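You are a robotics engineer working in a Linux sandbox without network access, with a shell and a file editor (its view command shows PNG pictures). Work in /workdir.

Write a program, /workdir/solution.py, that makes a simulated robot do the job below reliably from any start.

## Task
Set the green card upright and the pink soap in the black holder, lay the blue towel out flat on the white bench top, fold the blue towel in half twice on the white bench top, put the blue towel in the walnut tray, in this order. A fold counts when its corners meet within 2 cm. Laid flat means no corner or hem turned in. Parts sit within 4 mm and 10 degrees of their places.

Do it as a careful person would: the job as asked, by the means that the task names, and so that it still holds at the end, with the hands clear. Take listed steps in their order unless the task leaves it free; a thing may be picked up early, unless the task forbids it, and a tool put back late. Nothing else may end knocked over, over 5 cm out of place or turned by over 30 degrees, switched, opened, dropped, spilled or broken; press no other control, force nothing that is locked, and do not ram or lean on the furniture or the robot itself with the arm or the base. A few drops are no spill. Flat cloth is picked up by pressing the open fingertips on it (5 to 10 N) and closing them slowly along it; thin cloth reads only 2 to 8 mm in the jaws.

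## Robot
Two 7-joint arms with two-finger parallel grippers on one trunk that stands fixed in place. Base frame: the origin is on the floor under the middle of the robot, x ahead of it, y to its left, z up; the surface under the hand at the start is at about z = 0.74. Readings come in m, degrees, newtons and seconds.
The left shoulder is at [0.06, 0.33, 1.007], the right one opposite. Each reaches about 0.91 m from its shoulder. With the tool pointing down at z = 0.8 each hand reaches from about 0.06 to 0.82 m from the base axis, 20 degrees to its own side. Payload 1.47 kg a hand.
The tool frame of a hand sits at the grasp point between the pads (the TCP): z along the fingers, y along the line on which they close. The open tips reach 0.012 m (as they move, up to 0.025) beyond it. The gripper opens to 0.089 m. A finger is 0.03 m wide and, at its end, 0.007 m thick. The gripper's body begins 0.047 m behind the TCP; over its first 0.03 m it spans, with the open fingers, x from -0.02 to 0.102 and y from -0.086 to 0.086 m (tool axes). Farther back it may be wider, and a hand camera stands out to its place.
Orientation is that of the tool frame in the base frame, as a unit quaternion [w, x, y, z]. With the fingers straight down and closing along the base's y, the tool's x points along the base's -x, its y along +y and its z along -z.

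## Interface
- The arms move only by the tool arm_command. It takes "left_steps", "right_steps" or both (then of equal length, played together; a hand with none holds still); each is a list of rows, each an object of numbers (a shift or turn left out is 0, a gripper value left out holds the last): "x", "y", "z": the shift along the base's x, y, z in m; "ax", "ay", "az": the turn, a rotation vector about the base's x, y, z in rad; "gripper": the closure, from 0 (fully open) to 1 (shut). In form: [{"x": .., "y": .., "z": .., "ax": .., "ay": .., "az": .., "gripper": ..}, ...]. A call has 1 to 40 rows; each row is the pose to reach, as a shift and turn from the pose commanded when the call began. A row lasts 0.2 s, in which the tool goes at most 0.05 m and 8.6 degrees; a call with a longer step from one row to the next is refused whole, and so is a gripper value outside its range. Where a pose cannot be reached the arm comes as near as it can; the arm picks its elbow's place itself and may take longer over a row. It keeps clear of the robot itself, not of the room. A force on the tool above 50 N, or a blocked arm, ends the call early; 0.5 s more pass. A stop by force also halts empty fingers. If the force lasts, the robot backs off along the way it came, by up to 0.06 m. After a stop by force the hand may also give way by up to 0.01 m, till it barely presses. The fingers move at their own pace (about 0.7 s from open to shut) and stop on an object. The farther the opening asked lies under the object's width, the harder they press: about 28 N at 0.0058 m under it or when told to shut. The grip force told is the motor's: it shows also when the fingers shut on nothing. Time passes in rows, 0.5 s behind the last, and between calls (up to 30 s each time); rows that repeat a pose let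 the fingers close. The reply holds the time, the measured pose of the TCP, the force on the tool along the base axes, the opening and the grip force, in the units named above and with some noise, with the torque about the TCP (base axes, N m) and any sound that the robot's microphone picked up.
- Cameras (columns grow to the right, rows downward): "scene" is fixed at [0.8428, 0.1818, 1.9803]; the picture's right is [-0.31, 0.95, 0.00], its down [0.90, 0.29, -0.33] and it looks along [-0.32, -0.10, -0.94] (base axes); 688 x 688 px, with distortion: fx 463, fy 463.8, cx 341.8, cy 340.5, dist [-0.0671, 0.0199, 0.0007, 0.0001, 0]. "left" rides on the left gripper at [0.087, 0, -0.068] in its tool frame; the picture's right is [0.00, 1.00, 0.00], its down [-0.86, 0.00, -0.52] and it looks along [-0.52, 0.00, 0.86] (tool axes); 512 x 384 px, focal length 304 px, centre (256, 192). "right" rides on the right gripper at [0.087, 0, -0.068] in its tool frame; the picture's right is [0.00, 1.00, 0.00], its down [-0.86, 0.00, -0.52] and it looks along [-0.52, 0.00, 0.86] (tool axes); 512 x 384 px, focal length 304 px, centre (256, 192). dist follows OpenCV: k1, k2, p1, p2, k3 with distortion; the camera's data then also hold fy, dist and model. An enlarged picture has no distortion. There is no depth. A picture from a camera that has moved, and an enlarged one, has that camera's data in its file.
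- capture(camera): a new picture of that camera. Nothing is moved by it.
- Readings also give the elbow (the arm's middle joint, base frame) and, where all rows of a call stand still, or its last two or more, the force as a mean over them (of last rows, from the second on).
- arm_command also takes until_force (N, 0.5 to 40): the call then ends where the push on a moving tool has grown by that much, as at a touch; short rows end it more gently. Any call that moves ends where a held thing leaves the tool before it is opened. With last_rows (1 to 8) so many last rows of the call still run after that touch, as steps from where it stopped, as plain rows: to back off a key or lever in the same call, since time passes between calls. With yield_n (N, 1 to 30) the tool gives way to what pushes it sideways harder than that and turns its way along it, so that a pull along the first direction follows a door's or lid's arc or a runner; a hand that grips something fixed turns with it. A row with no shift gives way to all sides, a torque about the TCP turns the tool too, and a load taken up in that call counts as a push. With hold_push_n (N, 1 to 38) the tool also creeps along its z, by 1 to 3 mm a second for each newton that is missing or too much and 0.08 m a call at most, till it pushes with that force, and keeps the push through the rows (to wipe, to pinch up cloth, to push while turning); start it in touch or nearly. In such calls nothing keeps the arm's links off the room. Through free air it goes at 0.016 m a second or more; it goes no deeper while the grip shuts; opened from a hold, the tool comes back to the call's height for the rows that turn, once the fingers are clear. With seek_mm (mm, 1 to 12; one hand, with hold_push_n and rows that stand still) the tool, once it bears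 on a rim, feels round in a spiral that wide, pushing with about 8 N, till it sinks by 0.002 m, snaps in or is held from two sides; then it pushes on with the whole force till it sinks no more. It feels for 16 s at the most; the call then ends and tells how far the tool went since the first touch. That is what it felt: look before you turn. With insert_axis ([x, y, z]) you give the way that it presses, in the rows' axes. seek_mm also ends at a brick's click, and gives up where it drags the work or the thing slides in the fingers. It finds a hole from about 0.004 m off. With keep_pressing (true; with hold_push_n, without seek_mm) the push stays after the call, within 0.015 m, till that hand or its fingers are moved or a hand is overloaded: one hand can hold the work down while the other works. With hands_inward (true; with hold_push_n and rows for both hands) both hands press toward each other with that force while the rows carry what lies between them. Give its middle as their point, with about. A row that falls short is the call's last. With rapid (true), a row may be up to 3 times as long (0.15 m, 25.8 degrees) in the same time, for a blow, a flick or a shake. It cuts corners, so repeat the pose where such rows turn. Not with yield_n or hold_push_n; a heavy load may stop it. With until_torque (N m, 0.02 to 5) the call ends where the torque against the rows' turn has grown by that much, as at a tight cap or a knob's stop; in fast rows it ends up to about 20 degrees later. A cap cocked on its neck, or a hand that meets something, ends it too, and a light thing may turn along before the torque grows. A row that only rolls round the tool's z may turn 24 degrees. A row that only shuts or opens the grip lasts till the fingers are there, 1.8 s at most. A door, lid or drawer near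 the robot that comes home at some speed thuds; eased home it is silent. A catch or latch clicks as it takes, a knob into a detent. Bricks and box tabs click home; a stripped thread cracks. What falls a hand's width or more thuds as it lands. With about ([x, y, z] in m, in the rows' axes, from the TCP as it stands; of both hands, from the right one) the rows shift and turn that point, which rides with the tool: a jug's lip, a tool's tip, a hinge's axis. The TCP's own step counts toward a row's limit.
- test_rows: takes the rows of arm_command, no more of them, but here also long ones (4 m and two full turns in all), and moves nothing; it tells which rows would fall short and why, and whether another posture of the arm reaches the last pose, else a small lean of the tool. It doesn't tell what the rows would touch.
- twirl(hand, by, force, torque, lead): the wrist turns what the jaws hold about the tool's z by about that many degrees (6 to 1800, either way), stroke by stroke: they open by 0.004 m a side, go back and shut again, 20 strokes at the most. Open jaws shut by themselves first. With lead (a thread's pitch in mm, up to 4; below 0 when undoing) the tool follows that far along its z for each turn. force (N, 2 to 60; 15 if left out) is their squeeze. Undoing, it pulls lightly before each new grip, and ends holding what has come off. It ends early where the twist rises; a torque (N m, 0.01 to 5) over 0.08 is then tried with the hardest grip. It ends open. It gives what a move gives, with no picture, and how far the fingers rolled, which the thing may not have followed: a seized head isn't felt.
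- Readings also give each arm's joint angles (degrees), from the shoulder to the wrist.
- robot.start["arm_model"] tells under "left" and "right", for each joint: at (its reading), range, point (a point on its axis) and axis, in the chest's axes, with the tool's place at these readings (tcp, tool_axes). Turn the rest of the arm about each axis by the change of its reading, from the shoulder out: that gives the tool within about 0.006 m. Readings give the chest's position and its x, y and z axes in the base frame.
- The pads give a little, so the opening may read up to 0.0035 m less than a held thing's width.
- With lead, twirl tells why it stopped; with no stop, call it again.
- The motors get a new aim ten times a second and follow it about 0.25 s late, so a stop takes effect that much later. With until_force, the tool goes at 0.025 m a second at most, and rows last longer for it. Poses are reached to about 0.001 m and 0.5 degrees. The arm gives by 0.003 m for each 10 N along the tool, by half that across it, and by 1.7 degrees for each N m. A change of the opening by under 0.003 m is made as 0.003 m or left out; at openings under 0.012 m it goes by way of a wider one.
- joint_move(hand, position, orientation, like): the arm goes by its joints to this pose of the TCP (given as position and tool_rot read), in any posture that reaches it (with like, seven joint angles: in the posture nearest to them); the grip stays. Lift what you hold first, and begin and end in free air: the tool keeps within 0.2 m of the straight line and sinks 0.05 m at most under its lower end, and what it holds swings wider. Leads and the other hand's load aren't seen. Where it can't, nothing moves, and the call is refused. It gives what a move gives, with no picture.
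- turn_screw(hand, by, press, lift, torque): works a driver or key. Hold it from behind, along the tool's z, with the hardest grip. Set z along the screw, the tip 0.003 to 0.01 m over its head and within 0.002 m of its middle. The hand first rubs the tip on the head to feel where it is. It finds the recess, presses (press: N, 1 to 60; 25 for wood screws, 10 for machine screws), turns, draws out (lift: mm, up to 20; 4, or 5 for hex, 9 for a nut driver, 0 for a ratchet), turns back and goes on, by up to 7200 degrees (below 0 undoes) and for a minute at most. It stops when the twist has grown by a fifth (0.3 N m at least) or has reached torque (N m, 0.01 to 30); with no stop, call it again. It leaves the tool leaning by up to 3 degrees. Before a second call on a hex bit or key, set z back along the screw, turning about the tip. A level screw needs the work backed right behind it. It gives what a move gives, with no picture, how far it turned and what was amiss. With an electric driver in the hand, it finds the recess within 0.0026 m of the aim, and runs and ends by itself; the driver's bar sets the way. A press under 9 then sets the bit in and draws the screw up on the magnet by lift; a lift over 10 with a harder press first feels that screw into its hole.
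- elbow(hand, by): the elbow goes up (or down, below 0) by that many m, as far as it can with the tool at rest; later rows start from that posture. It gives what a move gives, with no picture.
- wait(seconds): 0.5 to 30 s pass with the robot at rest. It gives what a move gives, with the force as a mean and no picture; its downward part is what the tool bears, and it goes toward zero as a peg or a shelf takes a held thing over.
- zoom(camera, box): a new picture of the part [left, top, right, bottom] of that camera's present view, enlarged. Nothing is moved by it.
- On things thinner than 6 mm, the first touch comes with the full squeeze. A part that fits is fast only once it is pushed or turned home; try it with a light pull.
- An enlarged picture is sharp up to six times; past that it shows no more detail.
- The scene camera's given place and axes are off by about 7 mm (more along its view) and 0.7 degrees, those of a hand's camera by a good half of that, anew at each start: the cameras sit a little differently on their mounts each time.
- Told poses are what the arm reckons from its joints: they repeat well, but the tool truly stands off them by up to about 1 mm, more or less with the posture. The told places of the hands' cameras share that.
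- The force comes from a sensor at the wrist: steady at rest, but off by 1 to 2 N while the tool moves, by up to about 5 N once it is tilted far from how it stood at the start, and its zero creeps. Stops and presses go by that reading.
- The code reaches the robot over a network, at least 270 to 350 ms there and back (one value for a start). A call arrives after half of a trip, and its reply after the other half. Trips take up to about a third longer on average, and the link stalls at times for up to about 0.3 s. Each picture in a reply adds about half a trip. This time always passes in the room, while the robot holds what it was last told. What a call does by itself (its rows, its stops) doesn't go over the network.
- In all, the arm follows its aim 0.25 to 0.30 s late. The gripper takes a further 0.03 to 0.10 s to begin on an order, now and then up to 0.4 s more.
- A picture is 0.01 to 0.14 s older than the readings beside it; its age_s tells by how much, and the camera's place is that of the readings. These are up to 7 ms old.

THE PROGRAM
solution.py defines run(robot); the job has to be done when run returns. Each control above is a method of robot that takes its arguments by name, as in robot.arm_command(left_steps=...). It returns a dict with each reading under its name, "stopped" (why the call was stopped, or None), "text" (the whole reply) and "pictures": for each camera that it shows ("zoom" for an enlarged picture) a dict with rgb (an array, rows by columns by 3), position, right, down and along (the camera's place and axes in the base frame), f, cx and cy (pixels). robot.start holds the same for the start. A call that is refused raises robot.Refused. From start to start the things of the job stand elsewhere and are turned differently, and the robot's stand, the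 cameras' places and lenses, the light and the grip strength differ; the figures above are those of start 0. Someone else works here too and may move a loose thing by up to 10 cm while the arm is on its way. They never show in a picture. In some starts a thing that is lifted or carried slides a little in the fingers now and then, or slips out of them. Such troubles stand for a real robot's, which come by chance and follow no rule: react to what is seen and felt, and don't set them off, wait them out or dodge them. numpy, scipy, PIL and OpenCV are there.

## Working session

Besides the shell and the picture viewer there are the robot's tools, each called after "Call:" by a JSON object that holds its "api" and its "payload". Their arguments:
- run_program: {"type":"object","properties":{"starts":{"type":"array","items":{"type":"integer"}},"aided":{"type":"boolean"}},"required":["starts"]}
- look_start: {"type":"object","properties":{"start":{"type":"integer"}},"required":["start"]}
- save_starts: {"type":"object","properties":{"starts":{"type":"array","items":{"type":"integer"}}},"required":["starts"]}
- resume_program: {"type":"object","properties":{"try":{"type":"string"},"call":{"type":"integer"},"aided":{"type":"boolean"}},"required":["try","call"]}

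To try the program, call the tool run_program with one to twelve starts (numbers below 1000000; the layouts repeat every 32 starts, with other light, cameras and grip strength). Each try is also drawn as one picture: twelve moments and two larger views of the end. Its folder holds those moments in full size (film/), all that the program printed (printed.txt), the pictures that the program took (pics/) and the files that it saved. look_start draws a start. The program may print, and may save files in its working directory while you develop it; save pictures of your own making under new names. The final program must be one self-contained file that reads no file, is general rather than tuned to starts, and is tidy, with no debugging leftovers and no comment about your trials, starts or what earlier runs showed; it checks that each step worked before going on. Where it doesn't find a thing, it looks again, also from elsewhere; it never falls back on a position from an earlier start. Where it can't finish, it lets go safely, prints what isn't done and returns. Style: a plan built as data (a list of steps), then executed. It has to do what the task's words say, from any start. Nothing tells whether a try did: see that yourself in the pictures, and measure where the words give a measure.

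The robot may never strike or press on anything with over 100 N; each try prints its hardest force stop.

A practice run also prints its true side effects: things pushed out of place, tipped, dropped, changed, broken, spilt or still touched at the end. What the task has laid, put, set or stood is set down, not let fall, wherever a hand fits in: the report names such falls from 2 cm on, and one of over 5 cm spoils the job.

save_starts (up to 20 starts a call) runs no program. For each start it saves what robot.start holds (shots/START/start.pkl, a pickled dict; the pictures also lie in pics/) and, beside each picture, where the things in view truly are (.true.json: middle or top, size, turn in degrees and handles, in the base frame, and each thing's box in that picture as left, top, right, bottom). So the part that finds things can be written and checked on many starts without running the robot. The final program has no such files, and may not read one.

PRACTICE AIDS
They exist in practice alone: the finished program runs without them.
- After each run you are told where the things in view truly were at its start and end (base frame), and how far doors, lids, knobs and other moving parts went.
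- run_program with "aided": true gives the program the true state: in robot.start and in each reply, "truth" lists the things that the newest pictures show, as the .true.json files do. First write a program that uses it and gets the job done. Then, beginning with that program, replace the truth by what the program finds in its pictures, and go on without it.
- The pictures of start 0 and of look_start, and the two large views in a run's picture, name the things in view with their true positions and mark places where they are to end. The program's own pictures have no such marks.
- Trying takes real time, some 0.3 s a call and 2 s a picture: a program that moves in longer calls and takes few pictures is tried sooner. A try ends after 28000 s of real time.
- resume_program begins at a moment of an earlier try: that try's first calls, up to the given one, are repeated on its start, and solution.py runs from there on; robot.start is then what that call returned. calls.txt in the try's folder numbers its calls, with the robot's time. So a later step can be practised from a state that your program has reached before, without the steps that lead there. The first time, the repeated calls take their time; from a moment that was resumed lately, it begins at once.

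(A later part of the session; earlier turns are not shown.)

```bash
cd /workdir; cat src/j_fold.py
```

```text
# ---------------------------------------------------------------- folding the towel and putting it away

class Tips(NamedTuple):
    """The open corner of the pile, as a hand that hovers over it sees it."""

    corner: Corner
    top: np.ndarray
    lag: float
    gap: float
    hand: str
    facing: float


class Folder:
    """Folds the near end of the flat towel onto the far end, then its right side onto its left, and puts it in the tray."""

    DRAG = 0.01               # how far a fold draws the lower layers towards the crease
    SPRING = (0.040, 0.065)   # how far an edge springs forward when it is let go, in the first and the second fold
    TILT = 14.0               # with this tilt one fingertip is on the bench and the other on the pile
    BITE = 0.08               # the opening at which the folded towel is taken
    FLOOR = 0.005             # the height of the tray's floor
    MEET = (0.0195, 0.0188)   # how far apart corners may look that meet, after the first and the second fold
    ASTRAY = 0.026            # upper layers that seem to overhang by this much are past mending
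    ALONE = 25.0              # what it costs that one hand makes the second fold
    ENDS = [0, 1, 2, -3, -2, -1]   # of the points along a side, those where the fingers go
    LIFT = [(0.04, 0.075, -10)]
    BEYOND = [(0.21, 0.075, -38)]
    LAY = [(0.1, 0.075, -38), (0.06, 0.045, -35), (0.047, 0.022, -10)]

    def __init__(self, cloth):
        self.cloth, self.rig, self.station, self.eyes = cloth, cloth.rig, cloth.station, cloth.eyes
        self.spring, self.skew, self.overhang = self.SPRING[1], np.zeros(2), np.zeros(2)

    def arch(self, starts, ends, shares, leans):
        """Poses on the arches along which the hands turn cloth over; they come upright on the way, but for `leans`."""
        paths = {h: [] for h in starts}
        for (hand, start), share in product(starts.items(), shares):
            way = ends[hand] - start.position
            position = (start.position + way * (share + (1 - math.cos(math.pi * share)) / 2) / 2
                        + UP * 0.35 * np.linalg.norm(way) * math.sin(math.pi * share))
            lean = (1 - share) * start.lean + share * leans.get(hand, 0.0)
            paths[hand].append(self.cloth.passable(hand, start.but(position=position, lean=lean)))
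        return paths

    def turn_over(self, bases, aim, z, leans):
        """Carries the held edge over to two corners and lets go where `aim` says. Returns the corners as seen on the way."""
        starts = {h: self.rig.pose(h) for h in self.cloth.holding}
        self.rig.go(self.arch(starts, aim(bases), np.linspace(0.1, 0.7, 6), leans), 0.12)
        self.cloth.check_grips()
        bases = self.cloth.close_looks(bases, starts, z, 0.05)
        self.rig.go(self.arch(starts, aim(bases), (0.8, 0.9, 1.0), leans), 0.08)
        self.cloth.check_grips()
        dev_over(self, bases)  # DEV
        self.cloth.let_go(starts)
        self.cloth.layered = True
        return bases

    def pull(self, corners, way):
        """The shift by which the flat towel is drawn in by its near hem, so that the folds are in reach and have room."""
        room, (near_left, near_right, far_right, far_left) = Room(self.station), (corner.tip for corner in corners)
        space = partial(room.grid.read, room.space)
        cloth = np.linspace(np.linspace(near_left, near_right, 15), np.linspace(far_left, far_right, 15), 21)

        def cost(shift):
            moved, swept = cloth + shift, min(space(cloth + share * shift).min() for share in np.linspace(0.2, 1, 5))
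            far, reach = moved[-1, :, 0].max(), np.linalg.norm(moved[10, [-1, 0]] - list(room.shoulders.values()), axis=1)
            return (100 * (max(0.004 - swept, 0) + max(0.19 - moved[0, :, 0].min(), 0) + max(0.05 - room.bench.margin(moved[10]).min(), 0))
                    + 10 * max(0.045 - space(moved[10:, -1][self.ENDS]).min(), 0)
                    + 10 * max(0.02 - space(moved[10:, -1]).min(), 0) + 2 * max(0.03 - space(moved[10:, 0]).min(), 0)
                    + max(far - 0.605, 4 * (0.605 - far)) + 2 * max(reach.max() - 0.72, 0) + abs(shift @ across(way)))

        return min((back * (side * across(way) - way) for back in np.arange(0, 0.25, 0.01) for side in np.linspace(-0.24, 0.24, 13)), key=cost)

    def first_fold(self):
        near_left, near_right, far_right, far_left = corners = self.cloth.sheet(TOP + 0.005)[1]
        hem, way = unit(near_right.tip - near_left.tip), direction(self.cloth.yaw)
        closer = self.cloth.take_corners({"left": near_left, "right": near_right}, {"left": hem, "right": -hem})
        error = (closer["left"].tip - near_left.tip + closer["right"].tip - near_right.tip) / 2
        log('  align', (error * 1000).round(1))  # DEV
        if np.linalg.norm(error) < 0.018:
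            self.station.align(error)
            near_left, near_right, far_right, far_left = corners = [corner.moved(error) for corner in corners]
        span, pull = self.cloth.edge()[2], self.pull(corners, way)
        log('  pull', (pull @ way).round(3), (pull @ across(way)).round(3))  # DEV
        self.rig.go({h: [self.cloth.passable(h, self.rig.pose(h).but(at_height(pull * share, 0.0), z=TOP + 0.025))
                         for share in (0.1, 0.55, 1.0)] for h in HANDS}, 0.15)

        def aim(bases):
            side = unit(bases["left"].tip - bases["right"].tip)
            centre = (bases["left"].tip + bases["right"].tip) / 2 + self.SPRING[0] * across(side)
            return {h: at_height(centre + SIDE[h] * span / 2 * side, TOP + 0.017) for h in HANDS}

        shift = pull - way * self.DRAG
        self.cloth.centre = self.cloth.centre + shift + way * LENGTH / 4
        base = self.turn_over({"left": far_left.moved(shift), "right": far_right.moved(shift)}, aim, TOP + 0.005, {})["left"]
        self.skew = np.zeros(2)
        top, beyond = self.landing("left", far_left.moved(base.tip - far_left.tip), TOP + 0.008)
        self.skew = np.where(beyond > 0.002, beyond, np.minimum(top + 0.003, 0.0))
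        log('  skew', (self.skew * 1000).round(1), (top * 1000).round(1), (beyond * 1000).round(1))  # DEV

    def landing(self, hand, base, z):
        """Where the top layer's tip lies from the corner that it was laid on, and how far any tip stands out beyond that."""
        axes = turn(UP * math.radians(self.cloth.yaw))[:2, :2]
        top, outer = self.cloth.layers(hand, base, z)
        return (top - base.tip) @ axes, np.maximum((outer - base.tip) @ axes, 0.0).max(0)

    def far_pinch(self, depth, near, far):
        """A grip on both layers at the right side of the once folded towel, that far from the open corner."""
        hem = unit(near.tip - far.tip)
        inward = across(-hem)
        return Pinch(far.tip + depth * hem + 0.017 * inward, hem, tilt=self.TILT * inward, height=0.017, sweep=0.021 * inward)

    def near_pinch(self, lean, swing, near, far):
        """The grip by the crease on that side, swung round and leaning away from the other hand."""
        hem = unit(near.tip - far.tip)
        line = direction(angle_of(-hem) + swing)
        return Pinch(near.tip - 0.028 * hem + 0.018 * across(-hem), line, tilt=lean * line + 0.7 * self.TILT * across(line),
                     height=0.015, sweep=0.021 * across(line))

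    @staticmethod
    def last_leans(pinches):
        """The near hand keeps its lean along the held edge."""
        return {h: pinch.hem * (pinch.tilt @ pinch.hem) for h, pinch in list(pinches.items())[1:]}

    def share_out(self, near, far, way):
        """The grip of each hand for the second fold, the far one first, and which way round it is. One hand may have to do."""
        options = []
        choices = [(abs(swing) / 15, {h: partial(self.far_pinch, 0.022), other(h): partial(self.near_pinch, lean, swing)})
                   for h, lean, swing in product(HANDS, range(0, 33, 8), (0, -20, -40, 20))]
        for cost, grips in choices + [(self.ALONE, {h: partial(self.far_pinch, 0.045)}) for h in HANDS]:
            pinches = {h: grip(near, far) for h, grip in grips.items()}
            costs, facings = zip(*(self.cloth.approach(h, pinch) for h, pinch in pinches.items()))
            starts = {h: self.cloth.pose_for(h, pinches[h], facing) for h, facing in zip(grips, facings)}
            paths = self.arch(starts, {h: start.position + at_height(0.21 * way, 0.04) for h, start in starts.items()},
                              (0.0, 0.5, 1.0), self.last_leans(pinches))
            stages = [dict(zip(grips, poses)) for poses in zip(*paths.values())]
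            stages.append({h: self.rig.leaning(h, start.but(z=TOP + 0.13)) for h, start in starts.items()})
            cost += (sum(costs) + sum(self.cloth.effort(h, path[-1]) for h, path in paths.items())
                     + 600 * max(0.035 - min(self.rig.gap(stage, False) for stage in stages), 0)
                     + 40 * max(-min(self.rig.gap(stage) for stage in stages), 0))
            options.append((cost, grips, dict(zip(grips, facings))))
        log('  second fold', [(round(o[0], 1), {h: g.args for h, g in o[1].items()}, o[2]) for o in sorted(options, key=lambda option: option[0])[:1]])  # DEV
        return min(options, key=lambda option: option[0])[1:]

    def second_fold(self):
        self.cloth.make_room(self.right_side()[self.ENDS], 0.028)
        near_left, near_right, far_right, far_left = self.cloth.sheet(TOP + 0.01)[1]
        way = across(direction(self.cloth.yaw))
        grips, facings = self.share_out(near_right, far_right, way)
        far, near = next(iter(grips)), other(next(iter(grips)))
        for enough in (0.0078, 0.0068, 0.0):
            self.cloth.hover({h: grip(near_right, far_right) for h, grip in grips.items()}, facings)
            ends = self.cloth.close_looks({near: near_right, far: far_right}, grips, TOP + 0.008, needed=far)
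            pinches = {h: grip(ends[near], ends[far]) for h, grip in grips.items()}
            self.cloth.pinch(pinches, facings)
            if min(map(self.rig.opening, grips)) > enough:
                break
            self.cloth.unpinch(pinches)
        depth = (pinches[far].place - ends[far].tip) @ pinches[far].hem + 0.003
        depths = {far: depth, near: depth + self.cloth.edge()[2]}

        def aim(bases):
            hem = unit(bases[near].tip - bases[far].tip)
            return {h: at_height(bases[far].tip + depths[h] * hem + self.spring * across(hem), TOP + 0.06) for h in grips}

        shift = way * self.DRAG / 2
        self.cloth.centre = self.cloth.centre + shift + way * WIDTH / 4
        bases = {near: near_left.moved(shift), far: far_left.moved(shift)}
        self.overhang = np.ones(2)
        base = self.turn_over(bases, aim, TOP + 0.01, self.last_leans(pinches))[far]
        top, beyond = self.landing(far, far_left.moved(base.tip - far_left.tip), TOP + 0.015)
        self.overhang = beyond + np.abs(self.skew) * (1.0, 0.5)
        log('  overhang', (self.overhang * 1000).round(1), (top * 1000).round(1), (beyond * 1000).round(1))  # DEV
        self.spring += np.clip(beyond[1] - 0.006 if beyond[1] > 0.003 else top[1] + 0.01, -0.01, 0.016) / 3
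        if self.overhang.max() < self.ASTRAY:
            self.even_out()

    def stroke(self, top, floor):
        """Where the open fingertips bear on the top layer, whose tip is given."""
        along = direction(self.cloth.yaw)
        return Pinch(top - 0.027 * along - 0.034 * across(along), -along, 0.042, 4.0, height=floor + 0.018)

    def vantage(self, hand, corner, place, swing=0.0, opening=0.042):
        """Takes the hand to a place that is given from a corner of the pile, along and across the towel."""
        towel = Frame.level(at_height(corner.tip, TOP), self.cloth.yaw)
        self.cloth.park(but=[hand])
        pose = self.cloth.passable(hand, Pose(towel.outward(place), towel.yaw + swing))
        self.rig.travel({hand: pose.but(opening=opening)})

    def undermost(self, hand, corner, floor):
        """The tip of the lowest layer, seen at a slant from under the others; None where it does not show."""
        for place, swing in (((0.022, 0.097, 0.05), 15), ((-0.015, 0.1, 0.045), 35)):
            self.vantage(hand, corner, place, swing, 0.0)
            seen = self.cloth.close_look(hand, corner, TOP + floor + 0.002, 0.04)
            if seen:
                return seen.tip
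        return None

    def inspect(self, floor, corner=None, slant=True):
        """Looks at the pile's open corner from close by: how far its tips are apart, and how far the top one stays behind."""
        corner = corner or self.cloth.sheet(TOP + floor + 0.018)[1][3]
        axes = turn(UP * math.radians(self.cloth.yaw))[:2, :2]
        _, facing, hand = min((*self.cloth.approach(h, self.stroke(corner.tip, floor)), h) for h in HANDS)
        self.vantage(hand, corner, (-0.048, 0.0, 0.1))
        top, outer = self.cloth.layers(hand, corner, TOP + floor + 0.018)
        corner = corner.moved(outer[1] - corner.tip)
        seen = self.undermost(hand, corner, floor) if slant else None
        if seen is not None:
            self.overhang = (outer @ axes).max(0) - seen @ axes
        lowest = axes @ ((outer @ axes).max(0) - self.overhang)
        gap = distance_matrix([top, *outer], [lowest, *outer]).max()
        self.gap = gap; dev_gap(self, top, outer, lowest, seen is not None)  # DEV
        return Tips(corner, top, ((outer - top) @ axes[:, 1]).max(), gap, hand, facing)

    def smooth(self, tips, floor, enough):
        """Walks the top layer out to the open corner with two fingertips, in strokes, till it follows no further."""
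        for _ in range(4):
            if tips.lag < enough:
                break
            step = min(tips.lag - 0.003, 0.016) * across(direction(self.cloth.yaw))
            self.cloth.walk(tips.hand, self.stroke(tips.top, floor), tips.facing, step)
            last, tips = tips, self.inspect(floor, tips.corner, slant=False)
            if tips.lag > last.lag - 0.0015:
                break
        return tips

    def even_out(self):
        """Lets the top layer catch up: strokes it, and lifts the pile by its crease to lay it down again a little aside."""
        def aside(towel):
            return towel @ Frame.level((0.0, -step, 0.0), 0)

        def fits(step):
            path = crease - (step + 0.02) * across(direction(self.cloth.yaw))
            return min(room.grid.read(room.space, path).min(), room.bench.margin(path).min()) > 0.02

        tips, room = self.inspect(0.0), Room(self.station)
        if tips.lag > 0.022:
            tips = self.smooth(tips, 0.0, 0.018)
        for limit in (0.0155, 0.0165, 0.017, 0.0175):
            if not limit < tips.gap < 0.028:
                return
            if np.linalg.norm(self.overhang) > 0.012:
                break
            crease = self.right_side()
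            step = next(filter(fits, (0.065, 0.052, 0.04)), None)
            if not step:
                break
            hand, towel = self.take_crease(aside, self.LAY)
            self.rig.go({hand: self.carrying(hand, self.cloth.holding[hand], towel, self.LIFT)}, 0.12)
            self.lay(hand, aside(towel))
            tips = self.inspect(0.0)
        if tips.gap > 0.0165:
            self.smooth(self.inspect(0.0, slant=False), 0.0, 0.012)

    def shaped(self, sides, z, leeway=0.021):
        """The corners of a towel with a plain top and with its near, right, far and left side of these lengths, else None."""
        outline, corners = self.cloth.sheet(z)
        tips = np.array([corner.tip for corner in corners])
        lengths, filled = np.linalg.norm(tips - np.roll(tips, -1, 0), axis=1), outline.area / cv2.contourArea(tips.astype(np.float32))
        log('  sides', (lengths * 1000).round(1), 'filled %.3f yaw %.0f' % (filled, self.cloth.yaw), tips.mean(0).round(3))  # DEV
        dev_measure(self, tips)  # DEV
        log('  plain', outline.plain)  # DEV
        return corners if np.all(np.abs(lengths - sides) < leeway) and 0.94 < filled < 1.16 and outline.plain else None

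    def folded_once(self):
        """Whether the first fold is good, and leaves room for the fingers beside it."""
        corners = self.shaped((0.295, 0.215, 0.3, 0.215), TOP + 0.01)
        if not corners:
            return False
        for corner in corners[2:]:
            top, outer = self.cloth.layers("scene", corner, TOP + 0.01)
            if distance_matrix([top, *outer], outer).max() > self.MEET[0]:
                return False
        room = Room(self.station)
        return not self.cloth.tray_slid or room.grid.read(room.space, self.right_side()[self.ENDS]).min() > 0.018

    def right_side(self):
        _, near, far, _ = self.cloth.sheet(TOP + 0.01)[1]
        return np.linspace(near.tip, far.tip, 12)

    def folded_twice(self, floor=0.0):
        if self.overhang.max() > self.ASTRAY:
            return False
        corners = self.shaped((0.139, 0.21, 0.141, 0.216), TOP + floor + 0.018, (0.015, 0.019, 0.018, 0.017))
        return bool(corners) and self.inspect(floor, corners[3]).gap < self.MEET[1]

    def crease_pinch(self, towel):
        """The grip on the middle of the second crease: one finger holds the pile down while the other pushes the crease up."""
        along, inward = towel.axes[:2, :2].T
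        return Pinch(towel.origin[:2] + (self.BITE / 2 - 0.008) * inward, -along, self.BITE, 10.0,
                     self.TILT * inward, 0.015, (self.BITE - 0.02) / 2 * inward)

    def bed(self, towel):
        """Where the middle of the crease is to lie in the tray."""
        tray = self.station.where(TRAY)
        return Frame.level(tray.origin, towel.yaw + wrap(tray.yaw - towel.yaw, 180)) @ Frame.level((0.0, 0.008 - WIDTH / 4, 0.0), 0)

    def carrying(self, hand, facing, towel, stops):
        """Poses of the hand that holds the crease, each by its distance from the place of the crease, its height and its lean."""
        return [self.rig.leaning(hand, Pose(towel.outward((0.0, y, z)), towel.yaw + facing - 180, lean * towel.axes[:2, 1]),
                                 towel.axes[:2, 0]) for y, z, lean in stops]

    def take_crease(self, bed, stops):
        """Pinches all layers at the second crease, with the hand that best carries it to a bed. Returns the hand and the crease."""
        _, near, far, _ = (corner.tip for corner in self.cloth.sheet(TOP + 0.015)[1])
        towel, options = Frame.level(at_height((near + far) / 2, TOP), angle_of(far - near)), []
        for hand in HANDS:
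            cost, facing = self.cloth.approach(hand, self.crease_pinch(towel))
            path = self.carrying(hand, facing, towel, self.LIFT) + self.carrying(hand, facing, bed(towel), stops)
            options.append((cost + sum(self.cloth.effort(hand, pose) for pose in path) + 3 * (hand == "left"), hand, facing))
        log('  carrier', options)  # DEV
        _, hand, facing = min(options)
        self.cloth.hover({hand: self.crease_pinch(towel)}, {hand: facing})
        outline = Outline(self.eyes.look(hand), towel.origin, 0.08, TOP + 0.015)
        edge = towel.inward(np.insert(outline.border[outline.known], 2, TOP, axis=1))
        edge = edge[(np.abs(edge[:, 0]) < 0.04) & (np.abs(edge[:, 1]) < 0.025), 1]
        if len(edge) < 8:
            raise Trouble("the towel's crease is not where it was")
        towel.origin += np.median(edge) * towel.axes[:, 1]
        self.cloth.pinch({hand: self.crease_pinch(towel)}, {hand: facing})
        if self.rig.opening(hand) < 0.012:
            self.cloth.unpinch({hand: self.crease_pinch(towel)})
            raise Trouble("the fingers hold only some of the layers")
        return hand, towel

    def lay(self, hand, bed, approach=()):
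        """Lays the pile down, crease last; the fingers lean so that the hanging layers do not shift."""
        self.rig.go({hand: self.carrying(hand, self.cloth.holding[hand], bed, [*approach, *self.LAY])}, 0.08)
        self.cloth.check_grips()
        self.cloth.centre, self.cloth.yaw = bed.outward((0.0, WIDTH / 4, 0.0))[:2], bed.yaw
        self.overhang = self.overhang * 1.2 + 0.001   # the upper layers creep on a little
        self.cloth.unpinch({hand: self.crease_pinch(bed)})

    def put_away(self):
        hand, towel = self.take_crease(self.bed, self.BEYOND + self.LAY)
        path = partial(self.carrying, hand, self.cloth.holding[hand])
        self.rig.go({hand: path(towel, self.LIFT) + path(self.bed(towel), self.BEYOND)}, 0.12)
        self.cloth.check_grips()
        self.station.look_again(TRAY)
        self.lay(hand, self.bed(towel), self.BEYOND)
        self.smooth(self.inspect(self.FLOOR, slant=False), self.FLOOR, 0.015)

    def in_tray(self):
        self.station.look_again(TRAY)
        border = np.insert(self.cloth.look(TOP + 0.02).border, 2, TOP, axis=1)
        over = (np.abs(self.station.where(TRAY).inward(border)) - TRAY.size / 2)[:, :2].max()
        log('  over the rim', round(over * 1000, 1))  # DEV
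        return over < 0.006 and self.folded_twice(self.FLOOR)
```

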